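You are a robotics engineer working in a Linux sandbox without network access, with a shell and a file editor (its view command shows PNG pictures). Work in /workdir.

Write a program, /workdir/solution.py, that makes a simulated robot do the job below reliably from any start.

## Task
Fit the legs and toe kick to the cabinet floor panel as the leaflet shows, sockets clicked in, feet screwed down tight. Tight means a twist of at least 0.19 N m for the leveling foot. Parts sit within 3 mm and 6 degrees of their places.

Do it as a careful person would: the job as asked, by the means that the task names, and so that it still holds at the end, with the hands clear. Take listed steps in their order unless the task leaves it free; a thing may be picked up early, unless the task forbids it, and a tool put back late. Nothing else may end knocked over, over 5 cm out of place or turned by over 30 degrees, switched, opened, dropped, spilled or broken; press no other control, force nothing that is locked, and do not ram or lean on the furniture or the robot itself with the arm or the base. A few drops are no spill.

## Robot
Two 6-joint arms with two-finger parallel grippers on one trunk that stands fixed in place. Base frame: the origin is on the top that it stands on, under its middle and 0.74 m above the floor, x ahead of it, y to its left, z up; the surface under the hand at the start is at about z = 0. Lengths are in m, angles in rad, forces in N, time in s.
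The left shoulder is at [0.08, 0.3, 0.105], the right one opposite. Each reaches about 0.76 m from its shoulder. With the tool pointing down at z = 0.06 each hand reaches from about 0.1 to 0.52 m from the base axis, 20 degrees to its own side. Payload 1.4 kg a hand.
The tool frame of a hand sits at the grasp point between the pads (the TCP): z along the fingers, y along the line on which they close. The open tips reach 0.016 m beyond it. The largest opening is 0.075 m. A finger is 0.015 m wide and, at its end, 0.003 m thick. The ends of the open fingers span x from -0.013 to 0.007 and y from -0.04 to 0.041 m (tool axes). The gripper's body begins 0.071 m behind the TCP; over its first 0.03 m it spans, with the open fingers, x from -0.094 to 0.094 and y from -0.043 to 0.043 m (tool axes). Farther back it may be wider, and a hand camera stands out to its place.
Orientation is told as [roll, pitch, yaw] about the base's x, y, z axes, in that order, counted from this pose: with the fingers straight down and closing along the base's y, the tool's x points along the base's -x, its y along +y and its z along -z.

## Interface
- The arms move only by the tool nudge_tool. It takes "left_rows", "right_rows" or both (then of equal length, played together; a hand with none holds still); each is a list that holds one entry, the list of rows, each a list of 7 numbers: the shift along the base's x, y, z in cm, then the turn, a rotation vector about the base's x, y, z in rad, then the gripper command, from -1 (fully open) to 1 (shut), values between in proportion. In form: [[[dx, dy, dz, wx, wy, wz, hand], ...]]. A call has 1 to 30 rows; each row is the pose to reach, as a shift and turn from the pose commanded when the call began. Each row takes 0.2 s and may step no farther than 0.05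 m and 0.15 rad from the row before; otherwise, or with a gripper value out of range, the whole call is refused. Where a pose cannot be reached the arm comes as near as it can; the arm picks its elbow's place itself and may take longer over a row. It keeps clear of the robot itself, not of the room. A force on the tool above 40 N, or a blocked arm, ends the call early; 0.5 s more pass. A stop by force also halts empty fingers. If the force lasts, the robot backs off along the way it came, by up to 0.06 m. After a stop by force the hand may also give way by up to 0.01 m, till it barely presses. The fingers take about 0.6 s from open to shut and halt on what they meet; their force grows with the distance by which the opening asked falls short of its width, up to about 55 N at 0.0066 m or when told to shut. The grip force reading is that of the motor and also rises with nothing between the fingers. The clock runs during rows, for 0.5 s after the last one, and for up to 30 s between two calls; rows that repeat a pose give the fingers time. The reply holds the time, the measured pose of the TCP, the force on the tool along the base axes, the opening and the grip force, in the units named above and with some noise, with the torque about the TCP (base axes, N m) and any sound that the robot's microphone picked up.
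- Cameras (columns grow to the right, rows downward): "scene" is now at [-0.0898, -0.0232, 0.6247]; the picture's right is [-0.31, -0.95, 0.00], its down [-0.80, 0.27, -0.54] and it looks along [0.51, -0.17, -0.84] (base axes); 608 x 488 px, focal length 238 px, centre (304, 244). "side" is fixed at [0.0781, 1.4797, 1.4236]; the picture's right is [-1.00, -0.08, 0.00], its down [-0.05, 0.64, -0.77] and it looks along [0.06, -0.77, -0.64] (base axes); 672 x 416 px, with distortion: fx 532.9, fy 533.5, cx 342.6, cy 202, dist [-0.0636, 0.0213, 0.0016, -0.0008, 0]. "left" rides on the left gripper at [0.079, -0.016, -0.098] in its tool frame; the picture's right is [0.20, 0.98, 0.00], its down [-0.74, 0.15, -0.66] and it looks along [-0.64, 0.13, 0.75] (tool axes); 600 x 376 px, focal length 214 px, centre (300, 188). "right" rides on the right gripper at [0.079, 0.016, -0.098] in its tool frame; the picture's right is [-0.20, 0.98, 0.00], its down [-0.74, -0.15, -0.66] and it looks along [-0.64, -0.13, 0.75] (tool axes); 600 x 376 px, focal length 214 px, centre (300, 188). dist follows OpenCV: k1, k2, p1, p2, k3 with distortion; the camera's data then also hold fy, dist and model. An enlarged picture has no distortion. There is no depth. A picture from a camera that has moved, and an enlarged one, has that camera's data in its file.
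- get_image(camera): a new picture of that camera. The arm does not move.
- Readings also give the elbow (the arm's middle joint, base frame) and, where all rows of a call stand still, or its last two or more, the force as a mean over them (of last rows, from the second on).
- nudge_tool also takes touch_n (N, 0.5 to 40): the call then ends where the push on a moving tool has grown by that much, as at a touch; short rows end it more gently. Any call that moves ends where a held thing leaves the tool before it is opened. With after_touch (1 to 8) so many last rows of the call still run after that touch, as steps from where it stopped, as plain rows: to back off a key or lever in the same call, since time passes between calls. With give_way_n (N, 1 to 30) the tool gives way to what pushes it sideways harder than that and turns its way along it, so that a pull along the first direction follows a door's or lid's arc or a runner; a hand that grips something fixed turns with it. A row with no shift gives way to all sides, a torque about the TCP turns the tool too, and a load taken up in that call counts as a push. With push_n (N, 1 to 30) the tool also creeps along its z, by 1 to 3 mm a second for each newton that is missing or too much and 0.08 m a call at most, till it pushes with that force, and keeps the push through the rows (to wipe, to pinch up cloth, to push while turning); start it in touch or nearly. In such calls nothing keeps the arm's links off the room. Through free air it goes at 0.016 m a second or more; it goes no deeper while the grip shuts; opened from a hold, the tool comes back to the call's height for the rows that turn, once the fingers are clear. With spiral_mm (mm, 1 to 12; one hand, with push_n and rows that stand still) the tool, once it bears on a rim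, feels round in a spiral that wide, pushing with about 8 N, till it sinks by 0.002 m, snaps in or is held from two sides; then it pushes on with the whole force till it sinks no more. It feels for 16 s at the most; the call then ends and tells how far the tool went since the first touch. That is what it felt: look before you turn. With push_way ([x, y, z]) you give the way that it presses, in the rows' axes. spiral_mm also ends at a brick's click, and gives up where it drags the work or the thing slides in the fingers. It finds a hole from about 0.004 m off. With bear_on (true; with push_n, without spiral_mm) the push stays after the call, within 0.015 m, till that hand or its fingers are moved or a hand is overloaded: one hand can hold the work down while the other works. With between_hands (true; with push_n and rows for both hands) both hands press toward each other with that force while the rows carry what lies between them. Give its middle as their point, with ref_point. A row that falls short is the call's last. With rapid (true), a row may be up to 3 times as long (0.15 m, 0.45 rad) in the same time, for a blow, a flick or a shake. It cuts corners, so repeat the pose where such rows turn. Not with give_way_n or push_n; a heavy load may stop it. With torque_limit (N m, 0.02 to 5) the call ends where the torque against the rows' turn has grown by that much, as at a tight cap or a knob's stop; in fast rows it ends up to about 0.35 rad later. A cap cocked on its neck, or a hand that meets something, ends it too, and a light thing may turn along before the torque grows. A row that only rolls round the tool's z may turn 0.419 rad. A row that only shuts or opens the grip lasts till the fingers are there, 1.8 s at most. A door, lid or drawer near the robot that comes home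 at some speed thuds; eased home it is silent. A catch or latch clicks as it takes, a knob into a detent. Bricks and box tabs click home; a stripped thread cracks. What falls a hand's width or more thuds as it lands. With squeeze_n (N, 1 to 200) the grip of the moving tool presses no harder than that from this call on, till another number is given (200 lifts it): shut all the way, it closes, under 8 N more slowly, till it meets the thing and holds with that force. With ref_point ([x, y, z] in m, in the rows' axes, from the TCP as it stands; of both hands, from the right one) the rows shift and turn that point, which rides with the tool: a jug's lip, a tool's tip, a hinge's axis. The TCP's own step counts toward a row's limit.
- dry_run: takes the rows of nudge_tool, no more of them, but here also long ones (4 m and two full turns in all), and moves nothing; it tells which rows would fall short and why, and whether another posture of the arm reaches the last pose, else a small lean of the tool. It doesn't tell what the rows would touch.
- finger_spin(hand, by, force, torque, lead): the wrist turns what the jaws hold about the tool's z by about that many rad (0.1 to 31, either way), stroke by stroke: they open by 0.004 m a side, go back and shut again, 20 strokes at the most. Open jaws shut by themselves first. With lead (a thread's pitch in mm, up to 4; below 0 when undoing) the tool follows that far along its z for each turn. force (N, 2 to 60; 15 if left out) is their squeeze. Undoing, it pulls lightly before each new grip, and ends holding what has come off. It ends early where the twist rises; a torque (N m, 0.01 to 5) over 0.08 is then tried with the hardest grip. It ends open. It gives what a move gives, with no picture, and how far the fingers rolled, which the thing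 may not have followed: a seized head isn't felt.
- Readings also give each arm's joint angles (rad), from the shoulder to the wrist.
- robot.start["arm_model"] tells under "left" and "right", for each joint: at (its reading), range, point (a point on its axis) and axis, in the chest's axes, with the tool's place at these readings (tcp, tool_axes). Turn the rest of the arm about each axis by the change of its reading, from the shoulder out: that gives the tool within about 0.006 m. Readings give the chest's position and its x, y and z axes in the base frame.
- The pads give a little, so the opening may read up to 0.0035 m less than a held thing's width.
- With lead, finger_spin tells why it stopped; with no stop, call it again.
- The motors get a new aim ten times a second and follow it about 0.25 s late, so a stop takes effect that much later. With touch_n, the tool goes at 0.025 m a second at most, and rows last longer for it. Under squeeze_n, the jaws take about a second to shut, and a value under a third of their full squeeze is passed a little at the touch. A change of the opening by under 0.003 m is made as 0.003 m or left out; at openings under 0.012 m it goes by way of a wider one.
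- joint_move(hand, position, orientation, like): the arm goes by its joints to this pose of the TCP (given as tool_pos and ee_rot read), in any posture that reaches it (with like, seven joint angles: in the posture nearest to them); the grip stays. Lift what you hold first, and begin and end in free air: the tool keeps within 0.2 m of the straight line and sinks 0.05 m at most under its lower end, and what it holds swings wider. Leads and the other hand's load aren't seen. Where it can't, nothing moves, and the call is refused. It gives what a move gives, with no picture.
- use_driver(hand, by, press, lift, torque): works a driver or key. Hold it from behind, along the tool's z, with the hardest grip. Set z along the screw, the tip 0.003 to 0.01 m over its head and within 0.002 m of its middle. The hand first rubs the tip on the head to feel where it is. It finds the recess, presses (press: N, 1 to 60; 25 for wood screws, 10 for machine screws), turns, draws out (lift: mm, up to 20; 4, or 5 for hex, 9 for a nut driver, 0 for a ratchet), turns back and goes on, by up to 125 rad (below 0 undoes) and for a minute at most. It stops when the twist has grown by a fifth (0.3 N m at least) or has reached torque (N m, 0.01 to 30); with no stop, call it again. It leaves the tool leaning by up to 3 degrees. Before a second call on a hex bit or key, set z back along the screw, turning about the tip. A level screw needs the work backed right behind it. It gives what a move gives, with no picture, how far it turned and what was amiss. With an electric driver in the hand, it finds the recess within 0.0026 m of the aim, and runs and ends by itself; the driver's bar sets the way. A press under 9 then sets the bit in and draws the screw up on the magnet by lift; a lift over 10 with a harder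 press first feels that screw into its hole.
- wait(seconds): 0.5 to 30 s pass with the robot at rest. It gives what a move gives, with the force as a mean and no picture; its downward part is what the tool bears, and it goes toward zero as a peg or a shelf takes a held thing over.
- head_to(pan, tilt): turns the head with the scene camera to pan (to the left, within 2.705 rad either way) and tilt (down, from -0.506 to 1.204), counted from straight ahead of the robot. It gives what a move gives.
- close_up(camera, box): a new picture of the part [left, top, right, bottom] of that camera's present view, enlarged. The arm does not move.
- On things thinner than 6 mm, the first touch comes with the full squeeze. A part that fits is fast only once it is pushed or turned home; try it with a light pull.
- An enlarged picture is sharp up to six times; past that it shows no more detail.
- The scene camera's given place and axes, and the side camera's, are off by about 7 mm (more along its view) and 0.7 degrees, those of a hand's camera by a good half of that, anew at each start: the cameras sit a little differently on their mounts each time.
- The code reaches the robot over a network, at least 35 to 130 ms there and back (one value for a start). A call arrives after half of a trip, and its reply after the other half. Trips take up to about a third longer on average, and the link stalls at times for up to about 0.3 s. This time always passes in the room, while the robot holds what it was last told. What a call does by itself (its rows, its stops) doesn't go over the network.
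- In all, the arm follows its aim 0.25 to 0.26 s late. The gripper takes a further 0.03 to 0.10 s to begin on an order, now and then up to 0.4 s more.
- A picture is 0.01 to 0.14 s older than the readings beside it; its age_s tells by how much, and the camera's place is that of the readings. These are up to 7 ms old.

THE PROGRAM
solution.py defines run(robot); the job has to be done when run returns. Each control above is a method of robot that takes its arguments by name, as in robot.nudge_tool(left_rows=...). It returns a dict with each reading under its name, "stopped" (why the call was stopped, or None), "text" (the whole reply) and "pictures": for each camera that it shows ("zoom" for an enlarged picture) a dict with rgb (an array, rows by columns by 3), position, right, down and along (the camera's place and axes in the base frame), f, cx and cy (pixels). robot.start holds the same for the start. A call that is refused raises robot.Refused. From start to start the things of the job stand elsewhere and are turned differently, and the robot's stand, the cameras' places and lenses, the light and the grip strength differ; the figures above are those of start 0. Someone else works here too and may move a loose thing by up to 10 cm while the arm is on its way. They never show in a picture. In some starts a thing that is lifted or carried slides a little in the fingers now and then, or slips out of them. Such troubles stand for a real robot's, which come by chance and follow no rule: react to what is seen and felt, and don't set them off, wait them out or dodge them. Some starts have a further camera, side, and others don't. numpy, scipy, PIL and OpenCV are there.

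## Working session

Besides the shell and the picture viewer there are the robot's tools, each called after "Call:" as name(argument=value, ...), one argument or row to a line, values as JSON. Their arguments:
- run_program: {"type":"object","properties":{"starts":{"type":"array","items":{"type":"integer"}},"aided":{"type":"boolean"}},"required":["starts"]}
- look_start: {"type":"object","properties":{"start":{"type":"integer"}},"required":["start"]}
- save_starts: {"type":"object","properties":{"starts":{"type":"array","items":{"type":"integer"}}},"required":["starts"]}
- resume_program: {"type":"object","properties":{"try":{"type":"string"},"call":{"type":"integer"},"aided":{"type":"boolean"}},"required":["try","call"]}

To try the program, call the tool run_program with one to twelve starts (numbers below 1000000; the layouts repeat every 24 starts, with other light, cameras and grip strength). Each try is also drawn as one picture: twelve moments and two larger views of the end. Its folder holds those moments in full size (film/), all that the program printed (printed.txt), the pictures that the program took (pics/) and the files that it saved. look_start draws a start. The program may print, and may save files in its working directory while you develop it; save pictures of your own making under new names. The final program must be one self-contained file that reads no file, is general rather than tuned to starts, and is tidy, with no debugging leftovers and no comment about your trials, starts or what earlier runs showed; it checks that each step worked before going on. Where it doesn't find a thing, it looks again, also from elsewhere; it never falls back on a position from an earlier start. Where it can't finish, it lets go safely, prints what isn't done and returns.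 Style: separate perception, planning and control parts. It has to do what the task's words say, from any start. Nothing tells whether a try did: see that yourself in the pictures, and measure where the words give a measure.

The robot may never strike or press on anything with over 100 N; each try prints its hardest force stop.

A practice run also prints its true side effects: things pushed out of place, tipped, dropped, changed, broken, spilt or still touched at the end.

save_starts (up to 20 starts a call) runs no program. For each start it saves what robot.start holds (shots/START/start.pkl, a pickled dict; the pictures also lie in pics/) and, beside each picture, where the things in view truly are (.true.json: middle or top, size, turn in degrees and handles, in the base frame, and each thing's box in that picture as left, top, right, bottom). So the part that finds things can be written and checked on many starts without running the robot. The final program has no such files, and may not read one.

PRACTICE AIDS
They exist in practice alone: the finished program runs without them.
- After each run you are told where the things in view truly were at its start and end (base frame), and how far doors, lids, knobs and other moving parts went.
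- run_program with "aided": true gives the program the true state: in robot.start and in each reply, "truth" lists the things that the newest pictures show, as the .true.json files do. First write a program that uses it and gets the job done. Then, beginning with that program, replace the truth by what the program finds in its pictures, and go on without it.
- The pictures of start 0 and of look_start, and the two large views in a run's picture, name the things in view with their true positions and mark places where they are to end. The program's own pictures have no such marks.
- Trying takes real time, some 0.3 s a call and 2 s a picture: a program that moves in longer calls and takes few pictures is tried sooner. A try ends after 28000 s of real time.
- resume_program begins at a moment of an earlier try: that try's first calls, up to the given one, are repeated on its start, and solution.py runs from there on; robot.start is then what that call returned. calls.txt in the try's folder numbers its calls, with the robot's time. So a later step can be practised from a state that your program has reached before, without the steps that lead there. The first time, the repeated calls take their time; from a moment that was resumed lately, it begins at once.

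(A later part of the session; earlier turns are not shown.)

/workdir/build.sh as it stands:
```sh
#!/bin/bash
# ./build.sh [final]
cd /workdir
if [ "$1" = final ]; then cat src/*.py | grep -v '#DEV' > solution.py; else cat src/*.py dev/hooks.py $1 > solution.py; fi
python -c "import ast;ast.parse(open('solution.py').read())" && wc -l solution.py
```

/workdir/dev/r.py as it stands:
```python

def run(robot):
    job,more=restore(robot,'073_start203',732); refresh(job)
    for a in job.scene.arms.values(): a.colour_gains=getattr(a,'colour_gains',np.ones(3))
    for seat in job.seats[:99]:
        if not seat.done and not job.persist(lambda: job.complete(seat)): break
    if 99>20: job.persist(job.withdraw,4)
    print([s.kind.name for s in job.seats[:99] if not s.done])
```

```bash
cd /workdir; grep -v '#DEV' src/40_vision.py; grep -v '#DEV' src/50_filter.py
```

```text
# ======================================================================================
# Perception: edge models in single pictures.  Poses here are in the camera's frame.
# ======================================================================================

class Picture:
    def __init__(self, rgb, focal, centre):
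        self.rgb, self.focal, self.centre = rgb, focal, np.asarray(centre, float)
        self.size = np.array(rgb.shape[1::-1])
        self.smooth = cv2.GaussianBlur(rgb.astype(np.float32), (0, 0), 0.8)
        self.light = cv2.GaussianBlur(self.smooth.mean(axis=2), (0, 0), 3) + 20
        self.noise, self.fields = None, {}
        self.fields[0] = self.thin_edges()

    @classmethod
    def of(cls, data, gains=1.0):
        return cls(data["rgb"] * np.float32(gains), data["f"], (data["cx"] - 0.5, data["cy"] - 0.5))

    def thin_edges(self):
        """Per pixel: the doubled-angle direction of the edge there, with a length that saturates at 1."""
        dx, dy = (cv2.Sobel(self.smooth, cv2.CV_32F, *order, scale=0.125) for order in ((1, 0), (0, 1)))
        xx, yy, xy = (dx * dx).mean(axis=2), (dy * dy).mean(axis=2), (dx * dy).mean(axis=2)
        slope, doubled = np.sqrt(xx + yy), np.arctan2(2 * xy, xx - yy)
        contrast = slope / self.light
        self.noise = max(0.008, 2.2 * np.percentile(contrast, 35))
        across = np.dstack([np.cos(doubled / 2), np.sin(doubled / 2)])
        grid = np.dstack(np.meshgrid(*map(np.arange, self.size)))
        crest = (slope >= self.sample(slope, grid + across)) & (slope > self.sample(slope, grid - across))
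        weight = crest * contrast ** 4 / (contrast ** 4 + self.noise ** 4)
        return np.dstack([weight * np.cos(doubled), weight * np.sin(doubled)]).astype(np.float32)

    def field(self, blur):
        if blur not in self.fields:
            self.fields[blur] = cv2.GaussianBlur(self.fields[0], (0, 0), blur) * np.float32(2.5 * blur)
        return self.fields[blur]

    @staticmethod
    def sample(image, pixels, border=cv2.BORDER_REPLICATE):
        pixels = np.clip(pixels, -1e3, 1e4).astype(np.float32)
        return cv2.remap(image, pixels[..., 0], pixels[..., 1], cv2.INTER_LINEAR, borderMode=border)

    def pixels(self, points):
        return points[..., :2] / np.maximum(points[..., 2:], 1e-3) * self.focal + self.centre

    def rays(self, pixels):
        return np.c_[(np.asarray(pixels, float) - self.centre) / self.focal, np.ones(len(pixels))]

    def shows(self, points, border=4):
        pixels = self.pixels(points)
        return (points[..., 2] > 0.03) & np.all((pixels > border) & (pixels < self.size - 1 - border), axis=-1)

    def trace(self, frames, edges):
        """Where edge samples fall in the picture, and their directions there."""
        points = apply(frames, edges[:, :3])
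        tangents = edges[:, 3:] @ np.swapaxes(frames[..., :3, :3], -1, -2)
        along = tangents[..., :2] * points[..., 2:] - points[..., :2] * tangents[..., 2:]
        return points, self.pixels(points), along / (length(along)[..., None] + 1e-12)

    def agreement(self, frames, edges, blur):
        """For each of a stack of poses and each sample: 1 on an edge that runs its way, 0 on none."""
        _, pixels, along = self.trace(frames, edges)
        field = self.sample(self.field(blur), pixels, cv2.BORDER_CONSTANT)
        a, b = along[..., 0], along[..., 1]
        return np.clip(field[..., 0] * (b * b - a * a) - field[..., 1] * 2 * a * b, -0.5, 1.0)

    def crossings(self, pixels, along, reach):
        """Signed distances to the edges that cross each sample's normal; infinite where there is none."""
        normals = np.c_[along[:, 1], -along[:, 0]]
        steps = np.arange(-reach - 2, reach + 3)
        line = pixels[:, None] + steps[:, None] * normals[:, None]
        profile = np.mean([self.sample(self.smooth, line + k * along[:, None]) for k in range(-2, 3)], axis=0)
        slope = np.sqrt(np.mean((profile[:, 2:] - profile[:, :-2]) ** 2, axis=2)) / 2
        before, here, after = slope[:, :-2], slope[:, 1:-1], slope[:, 2:]
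        grain = self.noise * self.sample(self.light, pixels[:, None])
        least = np.maximum(0.7 * grain, 0.25 * here.max(axis=1)[:, None])
        offsets = steps[2:-2] + 0.5 * (before - after) / np.minimum(before - 2 * here + after, -1e-9)
        return normals, np.where((here >= before) & (here > after) & (here > least), offsets, np.inf)

    def blue_only(self):
        red, green, blue = np.moveaxis(self.smooth, 2, 0)
        blueness = np.clip(((blue - red) / (blue + red + 20) - 0.08) / 0.12, 0, 1) * (blue > green)
        closed = cv2.morphologyEx(blueness.astype(np.float32), cv2.MORPH_CLOSE, np.ones((7, 7)))
        return Picture(np.dstack([200 * closed] * 3).astype(np.uint8), self.focal, self.centre)

    def colours_at(self, points):
        return self.sample(self.smooth, self.pixels(points)[None])[0]

    def orange_at(self, points):
        red, green, _ = self.colours_at(points).T
        return (red - green) / (red + green + 10)

    def straight_lines(self, shortest):
        crests = (length(self.fields[0]) > 0.6).astype(np.uint8)
        lines = cv2.HoughLinesP(crests, 1, 0.5 * DEG, shortest // 2, minLineLength=shortest, maxLineGap=3)
        lines = np.zeros((0, 2, 2)) if lines is None else lines.reshape(-1, 2, 2).astype(float)
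        return lines[np.argsort(-length(lines[:, 0] - lines[:, 1]))]


class Match:
    """A fitted pose, the information that the picture gives about it, and how well the edges agree."""

    def __init__(self, frame, information, pull, quality, count, surprise):
        self.frame, self.information, self.pull = frame, information, pull
        self.quality, self.count, self.surprise = quality, count, surprise

    @property
    def merit(self):
        return self.quality - 0.002 * self.surprise


class EdgeFit:
    """Fits one shape to one picture.  Blockers are (shape, pose, margin) of what may stand in front of it."""

    def __init__(self, picture, shape, blockers=()):
        self.picture, self.shape, self.blockers = picture, shape, blockers

    def unblocked(self, points):
        seen = self.picture.shows(points)
        for shape, frame, margin in self.blockers:
            if not seen.any():
                break
            middle = apply(frame, shape.middle)[0]
            if length(np.cross(points[seen], middle) / length(points[seen])[:, None]).min() < shape.radius + margin:
                back = inverse(frame)
                seen[seen] = ~shape.hides(back[:3, 3], apply(back, points[seen]), margin)
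        return seen

    def edges(self, frame, most=260):
        edges = self.shape.edges_from(inverse(frame)[:3, 3])
        edges = edges[self.unblocked(apply(frame, edges[:, :3]))]
        return edges[np.linspace(0, len(edges) - 1, min(most, len(edges))).astype(int)]

    def quality(self, frame, blur=1.0):
        edges = self.edges(frame)
        return (self.picture.agreement(frame[None], edges, blur).mean(), len(edges)) if len(edges) else (0.0, 0)

    def gradients(self, frame, points, normals):
        """How far each sample moves along its normal, in pixels, per unit step of the pose."""
        sideways = np.c_[normals, -(normals * points[:, :2]).sum(axis=1) / points[:, 2]]
        sideways *= self.picture.focal / points[:, 2:]
        return np.c_[sideways, np.cross(points - frame[:3, 3], sideways)]

    def search(self, guess, spread, keep=4):
        """Promising poses within the prior, by sampling it ever more finely."""
        edges = self.edges(guess, 120)
        points, _, along = self.picture.trace(guess, edges)
        gradients = self.gradients(guess, points, np.c_[along[:, 1], -along[:, 0]])
        blur = np.sqrt(np.mean(np.sum(gradients @ spread * gradients, axis=1)))
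        if blur < 1.0:
            return [guess]
        random, root, width = np.random.default_rng(0), np.linalg.cholesky(spread), 1.2
        parents, count = np.zeros((1, 6)), int(np.clip(150 * blur, 400, 2500))
        while True:
            draws = parents[np.arange(count) % len(parents)]
            draws[len(parents):] += width * random.normal(size=(count - len(parents), 6))
            level = float(np.clip(np.round(0.3 * blur * width), 1, 8))
            scores = self.picture.agreement(nudged(guess, draws @ root.T), edges, level).mean(axis=1)
            parents = draws[np.argsort(0.002 * np.sum(draws ** 2, axis=1) - scores)[:count // 16]]
            width *= 0.55
            if blur * width < 0.6:
                break
        chosen = []
        for step in parents @ root.T:
            if len(chosen) < keep and all(np.abs(gradients @ (step - other)).mean() > 1.5 for other in chosen):
                chosen.append(step)
        return [nudged(guess, step) for step in chosen]

    def refine(self, frame, guess, spread):
        prior = np.linalg.inv(spread)
        for reach in (5, 3, 2):
            edges = self.edges(frame)
            if len(edges) < 12:
                return None
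            points, pixels, along = self.picture.trace(frame, edges)
            normals, offsets = self.picture.crossings(pixels, along, reach)
            gradients = self.gradients(frame, points, normals)
            noise = (0.4 ** 2 + (0.15 * MM * self.picture.focal / points[:, 2]) ** 2) * max(1.0, len(edges) / 40)
            away, step = difference(frame, guess), np.zeros(6)
            for _ in range(4):
                errors = offsets - (gradients @ step)[:, None]
                errors = errors[np.arange(len(edges)), np.abs(errors).argmin(axis=1)]
                weights = 1 / (1 + (errors / (0.45 * reach)) ** 2) ** 2 / noise
                errors = np.where(np.isfinite(errors), errors, 0)
                information, pull = (gradients.T * weights) @ gradients, gradients.T @ (weights * errors)
                change = np.linalg.solve(information + prior, pull - prior @ (away + step))
                step += change
            frame = nudged(frame, step)
        away = difference(frame, guess)
        return Match(frame, information, pull - information @ change, *self.quality(frame), away @ prior @ away)

    def best(self, guess, spread):
        if len(self.edges(guess)) < 12:
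            return None
        spread = spread + variances([0.02 * MM] * 3, [0.01 * DEG] * 3)
        matches = [self.refine(start, guess, spread) for start in [guess] + self.search(guess, spread)]
        return max(filter(None, matches), key=lambda match: match.merit, default=None)

    def best_spin(self, frame, period):
        """The turn about the pose's own axis at which the edges agree best, if it stands out."""
        turns = np.arange(-period / 2, period / 2, 3 * DEG)
        scores = np.array([self.quality(frame @ spin(turn), 1.5)[0] for turn in turns])
        return turns[scores.argmax()] if scores.max() - np.median(scores) > 0.035 else None

    def end_edges(self, frame):
        """The samples that run across the length of a shape that is long in y."""
        edges = self.edges(frame, most=10 ** 4)
        return edges[abs(edges[:, 4]) < 0.5]

    def best_slide(self, frame):
        """The shift along its length at which the shape's ends agree best, if it stands out."""
        ends, slides = self.end_edges(frame), np.arange(-30, 30, 0.25) * MM
        if len(ends) < 8:
            return None
        scores = self.picture.agreement(frame @ pose(position=np.outer(slides, Y)), ends, 1.5).mean(axis=1)
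        best = scores.argmax()
        rival = scores[abs(slides - slides[best]) > 2.5 * MM].max()
        return slides[best] if scores[best] > max(0.5, rival + 0.18) else None

    def slot_spin(self, frame):
        """The turn that puts a clip's slot where the picture is orange outside the ring, if it stands out."""
        slot = np.vstack([solid.edges()[:, :3] for solid in CLIP.shape.solids[2:]])
        slot += 0.15 * (slot.mean(axis=0) - slot)
        least = 0.68 * np.median(self.picture.orange_at(apply(frame, ring(0.0225, 0.022))))
        turns, back, scores = np.arange(-180, 180, 4) * DEG, inverse(frame), []
        for points in apply(frame @ spin(turns), slot):
            telling = self.unblocked(points) & ~CLIP.probe.hides(back[:3, 3], apply(back, 2 * points), 1 * MM)
            scores.append(np.mean(telling * np.where(self.picture.orange_at(points) > least, 1, -1)))
        best = np.argmax(scores)
        rival = np.max(scores, where=abs(wrapped(turns - turns[best])) > 50 * DEG, initial=0)
        return turns[best] if scores[best] > 0.15 + rival else None


def on_plane(picture, camera, pixels, height):
    """Where the sight lines through the pixels meet a level plane; camera is its pose in the room."""
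    rays = picture.rays(pixels) @ camera[:3, :3].T
    return camera[:3, 3] + rays * ((height - camera[2, 3]) / np.minimum(rays[:, 2:], -1e-3))


def scan_patches(fit, camera, rests, centres, size):
    """Poses in the room, best first, at which the shape may lie in one of its resting poses on square patches."""
    view, found = inverse(camera), []
    offsets = np.arange(-size / 2, size / 2, 2.5 * MM)
    grid = pose(position=np.array(list(itertools.product(offsets, offsets, [0.0]))))
    for centre, rest in itertools.product(centres, rests):
        middle = shift(*centre) @ rest
        edges = fit.shape.edges_from((inverse(middle) @ camera)[:3, 3])
        edges = edges[::1 + len(edges) // 70]
        scores = fit.picture.agreement(view @ grid @ middle, edges, 1.5).mean(axis=1)
        if scores.max() > 0.25:
            found.append((scores.max(), grid[scores.argmax()] @ middle))
    return [frame for _, frame in sorted(found, key=lambda item: -item[0])]


def scan_lines(fit, camera, rails, inside):
    """Poses in the room, best first, that lay a long level edge of the shape on a straight line in the picture.

    A rail is a resting pose that puts such an edge along the y axis, with that edge's height.
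    """
    view, found = inverse(camera), []
    slides = pose(position=np.outer(np.arange(-0.2, 0.2, 4 * MM), Y))
    for line, (rest, height) in itertools.product(fit.picture.straight_lines(36)[:70], rails):
        ends = on_plane(fit.picture, camera, line, height)
        run, middle = ends[1] - ends[0], ends.mean(axis=0)
        if not inside(middle) or length(run) > 0.45:
            continue
        for sense in (-1, 1):
            rail = shift(*middle[:2]) @ spin(np.arctan2(-sense * run[0], sense * run[1]))
            edges = fit.shape.edges_from((inverse(rail @ rest) @ camera)[:3, 3])[::2]
            if len(edges):
                frames = rail @ slides @ rest
                scores = fit.picture.agreement(view @ frames, edges, 2.0).mean(axis=1)
                found.append((scores.max(), frames[scores.argmax()]))
    return [frame for _, frame in sorted(found, key=lambda item: -item[0])]


def scan_label(blue, camera):
    """Poses in the room at which the panel may lie, going by its blue label, which the lettering may cut in two."""
    count, regions = cv2.connectedComponents((blue.rgb[..., 0] > 100).astype(np.uint8))
    pieces = [on_plane(blue, camera, np.argwhere(regions == region)[:, ::-1], PANEL_TOP) for region in range(1, count)]
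    pieces = [piece[:, :2] for piece in pieces if len(piece) > 40 and length(piece).max() < 0.8]
    found = []
    for pair in itertools.combinations_with_replacement(pieces, 2):
        middle, sides, angle = cv2.minAreaRect((np.vstack(pair) / MM).astype(np.float32))
        if 130 < max(sides) < 300 and 8 < min(sides) < 50:
            across = angle * DEG + (np.pi / 2 if sides[0] > sides[1] else 0)
            found += [shift(*np.multiply(middle, MM)) @ spin(across + turn) @ shift(-0.109) for turn in (0, np.pi)]
    return found


# ======================================================================================
# Perception: one Kalman filter for the poses of all things and the errors of both arms
# ======================================================================================

STATE_SIZE = 2 * 29 + 6 * sum(kind.count for kind in KINDS)


def lever(arm):
    """How a step of a frame shows at a point that lies this far from its origin."""
    return np.block([[np.eye(3), np.cross(arm, np.eye(3))], [np.zeros((3, 3)), np.eye(3)]])


def turned(rotation):
    return np.kron(np.eye(2), rotation)


class Belief:
    """A pose, and how it changes with the filter's state."""

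    def __init__(self, frame, slope=None):
        self.frame, self.slope = frame, np.zeros((6, STATE_SIZE)) if slope is None else slope

    def __matmul__(self, other):
        frame = self.frame @ other.frame
        slope = lever(frame[:3, 3] - self.frame[:3, 3]) @ self.slope + turned(self.frame[:3, :3]) @ other.slope
        return Belief(frame, slope)

    def inverse(self):
        back = inverse(self.frame)
        return Belief(back, -turned(back[:3, :3]) @ lever(-self.frame[:3, 3]) @ self.slope)


class Unknown:
    """A pose or a vector in the filter's state."""

    def __init__(self, span):
        self.span, self.value = span, None

    def belief(self):
        return Belief(self.value, np.eye(6, STATE_SIZE, self.span.start))

    def move(self, step):
        if self.value is not None:
            self.value = nudged(self.value, step) if self.value.ndim == 2 else self.value + step


class Filter:
    def __init__(self):
        self.spread, self.unknowns = np.zeros((STATE_SIZE, STATE_SIZE)), []

    def unknown(self, value=None, spread=np.zeros((6, 6))):
        first = self.unknowns[-1].span.stop if self.unknowns else 0
        self.unknowns.append(Unknown(slice(first, first + len(spread))))
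        self.reset(self.unknowns[-1], value, spread)
        return self.unknowns[-1]

    def reset(self, unknown, value, spread):
        unknown.value = value
        self.loosen(unknown, spread, keep=0.0)

    def loosen(self, unknown, spread, keep=1.0):
        self.spread[unknown.span] *= keep
        self.spread[:, unknown.span] *= keep
        self.spread[unknown.span, unknown.span] += spread

    def save(self):
        return [unknown.value for unknown in self.unknowns], self.spread.copy()

    def restore(self, saved):
        self.spread = saved[1].copy()
        for unknown, value in zip(self.unknowns, saved[0]):
            unknown.value = value

    def spread_of(self, belief):
        return belief.slope @ self.spread @ belief.slope.T

    def correct(self, predict, match, floor):
        """Takes in a match of the pose that predict() gives; no picture tells it better than the floor."""
        soften = np.linalg.inv(np.eye(6) + match.information @ floor)
        information, pull, moved = soften @ match.information, soften @ match.pull, np.zeros(STATE_SIZE)
        for _ in range(2):
            belief = predict()
            cross = self.spread @ belief.slope.T
            gain = cross @ np.linalg.inv(np.eye(6) + information @ belief.slope @ cross)
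            step = gain @ (pull - information @ (difference(belief.frame, match.frame) - belief.slope @ moved))
            for unknown in self.unknowns:
                unknown.move((step - moved)[unknown.span])
            moved = step
        self.spread -= gain @ information @ cross.T
        self.spread = (self.spread + self.spread.T) / 2


def camera_pose(data):
    return pose(nearest_rotation(np.transpose([data["right"], data["down"], data["along"]])), data["position"])


class ArmModel:
    """Where an arm's tool and camera truly are, given the joint angles that it reads."""

    BASE = variances([7 * MM] * 3, [1.0 * DEG] * 3)
    BENDS = variances([0.8 * DEG] * 3, [2.5 * DEG] * 3, np.array([0.06, 0.08, 0.35, 0.35, 0.35]) * DEG)
    JITTER = variances([0.5 * MM] * 3, [0.12 * DEG] * 3)
    known = True

    def __init__(self, hand, start, estimate):
        self.hand, self.estimate = hand, estimate
        self.chain = Chain(start["arm_model"][hand], start["chest position"])
        self.angles, self.opening = self.chain.start, start[hand + "_width"]
        self.stand, self.colour_gains = shift(*self.chain.base), np.ones(3)
        self.read_mount = inverse(self.chain.forward(self.angles)) @ camera_pose(start["pictures"][hand])
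        axes, mount_spread = turned(self.read_mount[:3, :3]), variances(3 * MM, 3 * MM, 5.5 * MM, [0.3 * DEG] * 3)
        self.base = estimate.unknown(self.stand, self.BASE)
        self.bends = estimate.unknown(np.zeros(11), self.BENDS)
        self.jitter = estimate.unknown(pose(), self.JITTER)
        self.mount = estimate.unknown(self.read_mount, axes @ mount_spread @ axes.T)

    def read(self, angles):
        """Takes a new reading.  The error that the model leaves out fades and renews as the arm moves."""
        keep = np.exp(-length(angles - self.angles) / 0.5)
        self.angles, self.jitter.value = angles, nudged(pose(), keep * difference(self.jitter.value, pose()))
        self.estimate.loosen(self.jitter, (1 - keep ** 2) * self.JITTER, keep)

    def doubt(self, share):
        """Gives up this share of what was learnt about the arm, and trusts its present posture far less."""
        for unknown, spread in ((self.base, self.BASE), (self.bends, self.BENDS), (self.jitter, 200 * self.JITTER)):
            self.estimate.loosen(unknown, min(1, share) ** 2 * spread)

    def bend(self, angles):
        return self.bends.value[:6] + np.r_[0, self.bends.value[6:]] * self.chain.weight_torques(angles)

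    def frames(self, angles):
        """The true tool poses and joint places for postures as they are read."""
        tools, _, joints = self.chain.frames(angles + self.bend(angles))
        placed = self.base.value @ inverse(self.stand)
        return placed @ tools @ self.jitter.value, apply(placed, joints)

    def postures(self, tools):
        """The joint angles that are read when the tool is truly at these poses."""
        bent = self.chain.backward(self.stand @ inverse(self.base.value) @ tools @ inverse(self.jitter.value))
        return bent - self.bend(bent - self.bends.value[:6])

    @property
    def frame(self):
        return self.frames(self.angles)[0]

    def belief(self):
        tool, axes, joints = self.chain.frames(self.angles + self.bend(self.angles))
        per_joint = np.c_[np.cross(axes, tool[:3, 3] - joints), axes].T
        arm = Belief(tool)
        arm.slope[:, self.bends.span] = np.c_[per_joint, (per_joint * self.chain.weight_torques(self.angles))[:, 1:]]
        return self.base.belief() @ Belief(inverse(self.stand)) @ arm @ self.jitter.belief()

    def camera(self):
        return self.belief() @ self.mount.belief()


class Thing:
    """One part.  Its pose is kept relative to what carries it: the room, the panel or a hand."""

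    def __init__(self, kind, estimate):
        self.kind, self.estimate, self.pose = kind, estimate, estimate.unknown()
        self.last_seen, self.dropped_at, self.sightings = None, None, 0
        self.forget()

    def put(self, parent, frame, spread):
        """Sets the pose in the parent's frame; the spread is given in that frame's axes."""
        self.parent, self.misses, self.in_stand = parent, 0, False
        self.estimate.reset(self.pose, frame, spread)

    def forget(self):
        if self.known and (self.sightings > 2 or self.kind is BOARD):
            self.last_seen = self.frame[:3, 3] * (1, 1, 0)
        self.put(None, None, np.zeros((6, 6)))
        self.sightings = 0
        self.fitted, self.spin_known = False, self.kind not in (SOCKET, CLIP, POST)

    def loosen(self, spread):
        self.estimate.loosen(self.pose, spread)

    def loosen_lengthwise(self, distance):
        along = np.r_[self.pose.value[:3, 1], 0, 0, 0]
        self.loosen(np.outer(along, along) * distance ** 2)

    def leeway(self):
        """The spread by which it may have been pushed about, or have slid in the fingers."""
        if self.held:
            pivot = lever(self.pose.value[:3, 3] - PAD)
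            return pivot @ variances(4 * MM, 0.4 * MM, 4 * MM, 1.2 * DEG, 7 * DEG, 4 * DEG) @ pivot.T
        rocking = (2 * MM, 1.5 * DEG, 1.5 * DEG) if self.fitted else (0.2 * MM, 0.1 * DEG, 0.1 * DEG)
        return variances(4 * MM, 4 * MM, rocking, (1.5 if self.shape.radius > 0.1 else 6) * DEG)

    @property
    def held(self):
        return isinstance(self.parent, ArmModel)

    @property
    def known(self):
        return self.pose.value is not None and (self.parent is None or self.parent.known)

    @property
    def shape(self):
        return self.kind.shape if self.spin_known else self.kind.probe

    @property
    def frame(self):
        return self.pose.value if self.parent is None else self.parent.frame @ self.pose.value

    def belief(self):
        return self.pose.belief() if self.parent is None else self.parent.belief() @ self.pose.belief()
```

```bash
cd /workdir; ls -t dev | head -40 | tr '\n' ' '; echo; cat dev/hooks.py; cat dev/mkr.sh; diff <(cat src/*.py dev/hooks.py) runs/068_start149/solution.py | tail -45
```

```text
crop230.py e1.py nfp2.py nfp.py y.py bt.py r.py x.py feas2.py hooks.py feas.py leanstat.py drop.py e2.py o2.py ends2.py ends.py o1.py unused.py ck.py t22.py t21.py t20.py st2.py st.py t15.py t14.py t13.py t12.py t11.py t10.py t6.py mkr.sh t9.py t8.py t7.py wb.py t5.py mock.py tr.py 

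# ---------------- dev hooks ----------------
import pickle, time
class DEVS: out=None; truth=[]; n=0; draw=None; t0=time.time(); log=None
class Logged:
    def __init__(s,robot):
        s.r=robot; s.start=robot.start; s.Refused=robot.Refused; DEVS.t0=time.time()
        DEVS.log=open('log.pkl','wb'); DEVS.out=open('out.txt','w'); s.dump('start',{},robot.start,0)
        np.set_printoptions(precision=2,suppress=True,linewidth=190)
    def dump(s,name,kw,r,dt):
        d=dict(r); d['pictures']={c:{k:(v if k!='rgb' else cv2.imencode('.jpg',v,[1,97,cv2.IMWRITE_JPEG_SAMPLING_FACTOR,cv2.IMWRITE_JPEG_SAMPLING_FACTOR_444])[1]) for k,v in p.items()} for c,p in (r.get('pictures') or {}).items()}
        if r.get('truth'): DEVS.truth=r['truth']
        pickle.dump((DEVS.n,name,kw,d,dt),DEVS.log); DEVS.log.flush()
    def __getattr__(s,name):
        if name.startswith('__') or name=='r': raise AttributeError(name)
        def f(**kw):
            t=time.time(); DEVS.n+=1; r=getattr(s.r,name)(**kw); s.dump(name,kw,r,time.time()-t); return r
        return f
def note(*a): print("[%d %.0fs]"%(DEVS.n,time.time()-DEVS.t0),*a,file=DEVS.out,flush=True)
NAMES={'floor panel':('base floor','cabinet floor panel')}
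def truth_of(kind,frame):
    c=apply(frame,kind.shape.middle)[0]
    ts=[t for t in DEVS.truth if t['name'] in NAMES.get(kind.name,(kind.name,))]
    if not ts: return ''
    t=min(ts,key=lambda t:length(np.array(t['centre'])-c))
    return 'err %s yaw %.1f tilt %s/%.1f'%(np.round(1e3*(c-t['centre']),1),wrapped(heading(frame)/DEG-90-t['yaw'],min(180,kind.period/DEG)),t.get('tilt'),lean(frame)/DEG)
def note_fit(tag,view,thing,m,extra,frame=None):
    if m is None: return note('   ',tag,thing.kind.name,None)
    W=view.camera@m.frame
    if tag!='try' or m.quality>0.35: note('   ',tag,thing.kind.name,'q %.2f n %d s %.1f'%(m.quality,m.count,m.surprise),'d %.2f'%length(m.frame[:3,3]),np.round(1e3*W[:3,3]).astype(int),extra,truth_of(thing.kind,W))
    if DEVS.draw: DEVS.draw(tag,view,thing,m,extra)
def note_scene(scene):
    note('missing',[t.kind.name for t in scene.missing()])
def note_move(arm,opt):
    r=arm.reply; h=arm.hand
    note('  move',h,'t %.1f'%r['t'],'tool',np.round(1e3*arm.model.frame[:3,3],1),'lead',np.round(1e3*(arm.aim-arm.model.angles)).astype(int),'F',r[h+'_contact_force'],'T',r[h+'_ft_torque'],'w',r[h+'_width'],opt or '',('STOP '+r['stopped'][11:75]) if r['stopped'] else '',*[l for l in r['text'].split('\n') if not l.startswith(('left','right','chest','head','t:','stopped','truth'))])
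POST_STAND,BOARD_STAND=STANDS[POST],STANDS[BOARD]
def _names():
    g=globals(); d={id(v):k for k,v in g.items() if isinstance(v,(type,Kind,Shape)) and getattr(v,'__module__',None)==Kind.__module__}
    return d
def checkpoint(job,**more):
    names=_names()
    class P(pickle.Pickler):
        def persistent_id(s,o):
            if isinstance(o,Logged): return 'ROBOT'
            if isinstance(o,Picture): return 'PICTURE'
            return names.get(id(o))
    with open('ck_%d.pkl'%DEVS.n,'wb') as f: P(f).dump((job,more,DEVS.n,job.arms['left'].robot.start['pictures']['left']['f']))
    note('checkpoint',DEVS.n,list(more))
def restore(robot,run,n):
    start=pickle.load(open('/workdir/runs/%s/log.pkl'%run,'rb'))[3]
    for p in start['pictures'].values(): p['rgb']=cv2.imdecode(p['rgb'],1)
    class R:
        def __getattr__(s,k): return start if k=='start' else getattr(robot,k)
    lg=Logged(R())
    class U(pickle.Unpickler):
        def persistent_load(s,k): return lg if k=='ROBOT' else Picture.of(start['pictures']['right']) if k=='PICTURE' else globals()[k]
    job,more,DEVS.n,_=U(open('/workdir/runs/%s/ck_%d.pkl'%(run,n),'rb')).load()
    if not hasattr(job.scene,'site'): job.scene.site=shift(*job.scene.panel.frame[:2,3]) if job.scene.panel.known else shift(x=.27)
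    return job,more
def wrench(arm):
    h=arm.hand; W=np.r_[arm.reply[h+'_contact_force'],arm.reply[h+'_ft_torque']]
    tool,axes,joints=arm.chain.frames(arm.model.angles); J=np.c_[np.cross(axes,tool[:3,3]-joints),axes]
    return J@W
def true_near(kind,p):
    ts=[t for t in DEVS.truth if t['name'] in NAMES.get(kind.name,(kind.name,))]
    return min(ts,key=lambda t:length(np.array(t['centre'])-p)) if ts else None
def refresh(job):
    old=job.seats; job.seats=leaflet_seats(); job.scene.drags=getattr(job.scene,'drags',0)
    for t in job.scene.things: t.dropped_at=getattr(t,'dropped_at',None)
    if not hasattr(job.scene,'footholds'): job.scene.footholds=[a.chain.base for a in job.scene.arms.values()]+[h[1][:2] for h in job.scene.hunches if h[0] in (PANEL,BOARD,LEAFLET)]+[t.frame[:2,3] for t in job.scene.known()]
    for a,b in zip(old,job.seats): b.part,b.done,b.unchecked_by=a.part,a.done,getattr(a,'unchecked_by',None)
def go_on(robot,run,n):
    job,more=restore(robot,run,n); refresh(job)
    for seat in job.seats:
        if not seat.done:
            if not job.persist(lambda: job.complete(seat)): break
    job.persist(job.withdraw,4); print([s.kind.name for s in job.seats if not s.done])
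def true_board():
    for t in DEVS.truth:
        if t['name'] in NAMES['floor panel']: DEVS.panel=np.array(t['centre'])
    b=[t for t in DEVS.truth if t['name']==BOARD.name]
    return 'TRUE %s %s'%(np.round(1e3*(np.array(b[0]['centre'])-getattr(DEVS,'panel',0))-(98.8,0,54),1),b[0].get('tilt')) if b else ''
#!/bin/bash
# mkr.sh RUN CALL NSEATS
cat > /workdir/dev/r.py <<F

def run(robot):
    job,more=restore(robot,'$1',$2); refresh(job)
    for a in job.scene.arms.values(): a.colour_gains=getattr(a,'colour_gains',np.ones(3))
    for seat in job.seats[:${3:-99}]:
        if not seat.done and not job.persist(lambda: job.complete(seat)): break
    if ${3:-99}>20: job.persist(job.withdraw,4)
    print([s.kind.name for s in job.seats[:${3:-99}] if not s.done])
F
cd /workdir; ./build.sh dev/r.py
>         arm.load, self.carry, thing.dropped_at = thing, carry, None
2454d2427
<         self.scene.drags += 1
2523,2526c2496,2498
<         if thing.kind is BOARD:
<             seen = self.look_at_ends(thing)
<         else:
<             seen = self.inspect(arm, thing, closely=thing.kind is CLIP) or seat.clicks
---
>         if thing.kind is not BOARD:
>             self.inspect(arm, thing, closely=thing.kind is CLIP)
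>         seen = thing.kind is not BOARD or self.look_at_ends(thing)
2686d2657
<     if not hasattr(job.scene,'site'): job.scene.site=shift(*job.scene.panel.frame[:2,3]) if job.scene.panel.known else shift(x=.27)
2696c2667
<     old=job.seats; job.seats=leaflet_seats(); job.scene.drags=getattr(job.scene,'drags',0)
---
>     old=job.seats; job.seats=leaflet_seats()
2710a2682,2707
> 
> DROPS=[None,(0.138,0.02),(0.0,0.208),(-0.138,0.0)]
> def run(robot):
>     job,more=restore(robot,'058_start149',205); refresh(job)
>     plain=job.bring_over
>     def dropping(arm,goal):
>         if DROPS and DROPS[0] is None: DROPS.pop(0)
>         elif DROPS and arm.load.kind is CLIP and job.carry.final:
>             x,y=DROPS.pop(0); thing=arm.load
>             at=apply(job.scene.panel.frame,np.array([x,y,0.024]))[0]
>             turns=spin(np.arange(0,360,20)*DEG)
>             c=plan_arrival(job.scene,arm.hand,thing,inverse(thing.pose.value),shift(*at)@turns,False)
>             job.make_way(arm)
>             arm.travel(arm.postures(raised(c.goal,0.03)@c.grip)); arm.move(c.goal@c.grip)
>             arm.send(np.array([arm.aim]*5),-1.0); arm.rise(0.05); arm.send(np.array([arm.aim]*5),1.0)
>             arm.look()
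>             note('DROP',x,y,true_near(CLIP,at))
>             job.drops=getattr(job,'drops',0)+1
>             raise Setback('dropped')
>         return plain(arm,goal)
>     Job.bring_over=lambda s,arm,goal: dropping(arm,goal)
>     for seat in job.seats[:6]:
>         while not seat.done:
>             n=len(DROPS)
>             if not job.persist(lambda: job.complete(seat),6) and n==len(DROPS): return note('GAVE UP')
>     print([s.kind.name for s in job.seats[:6] if not s.done])
```

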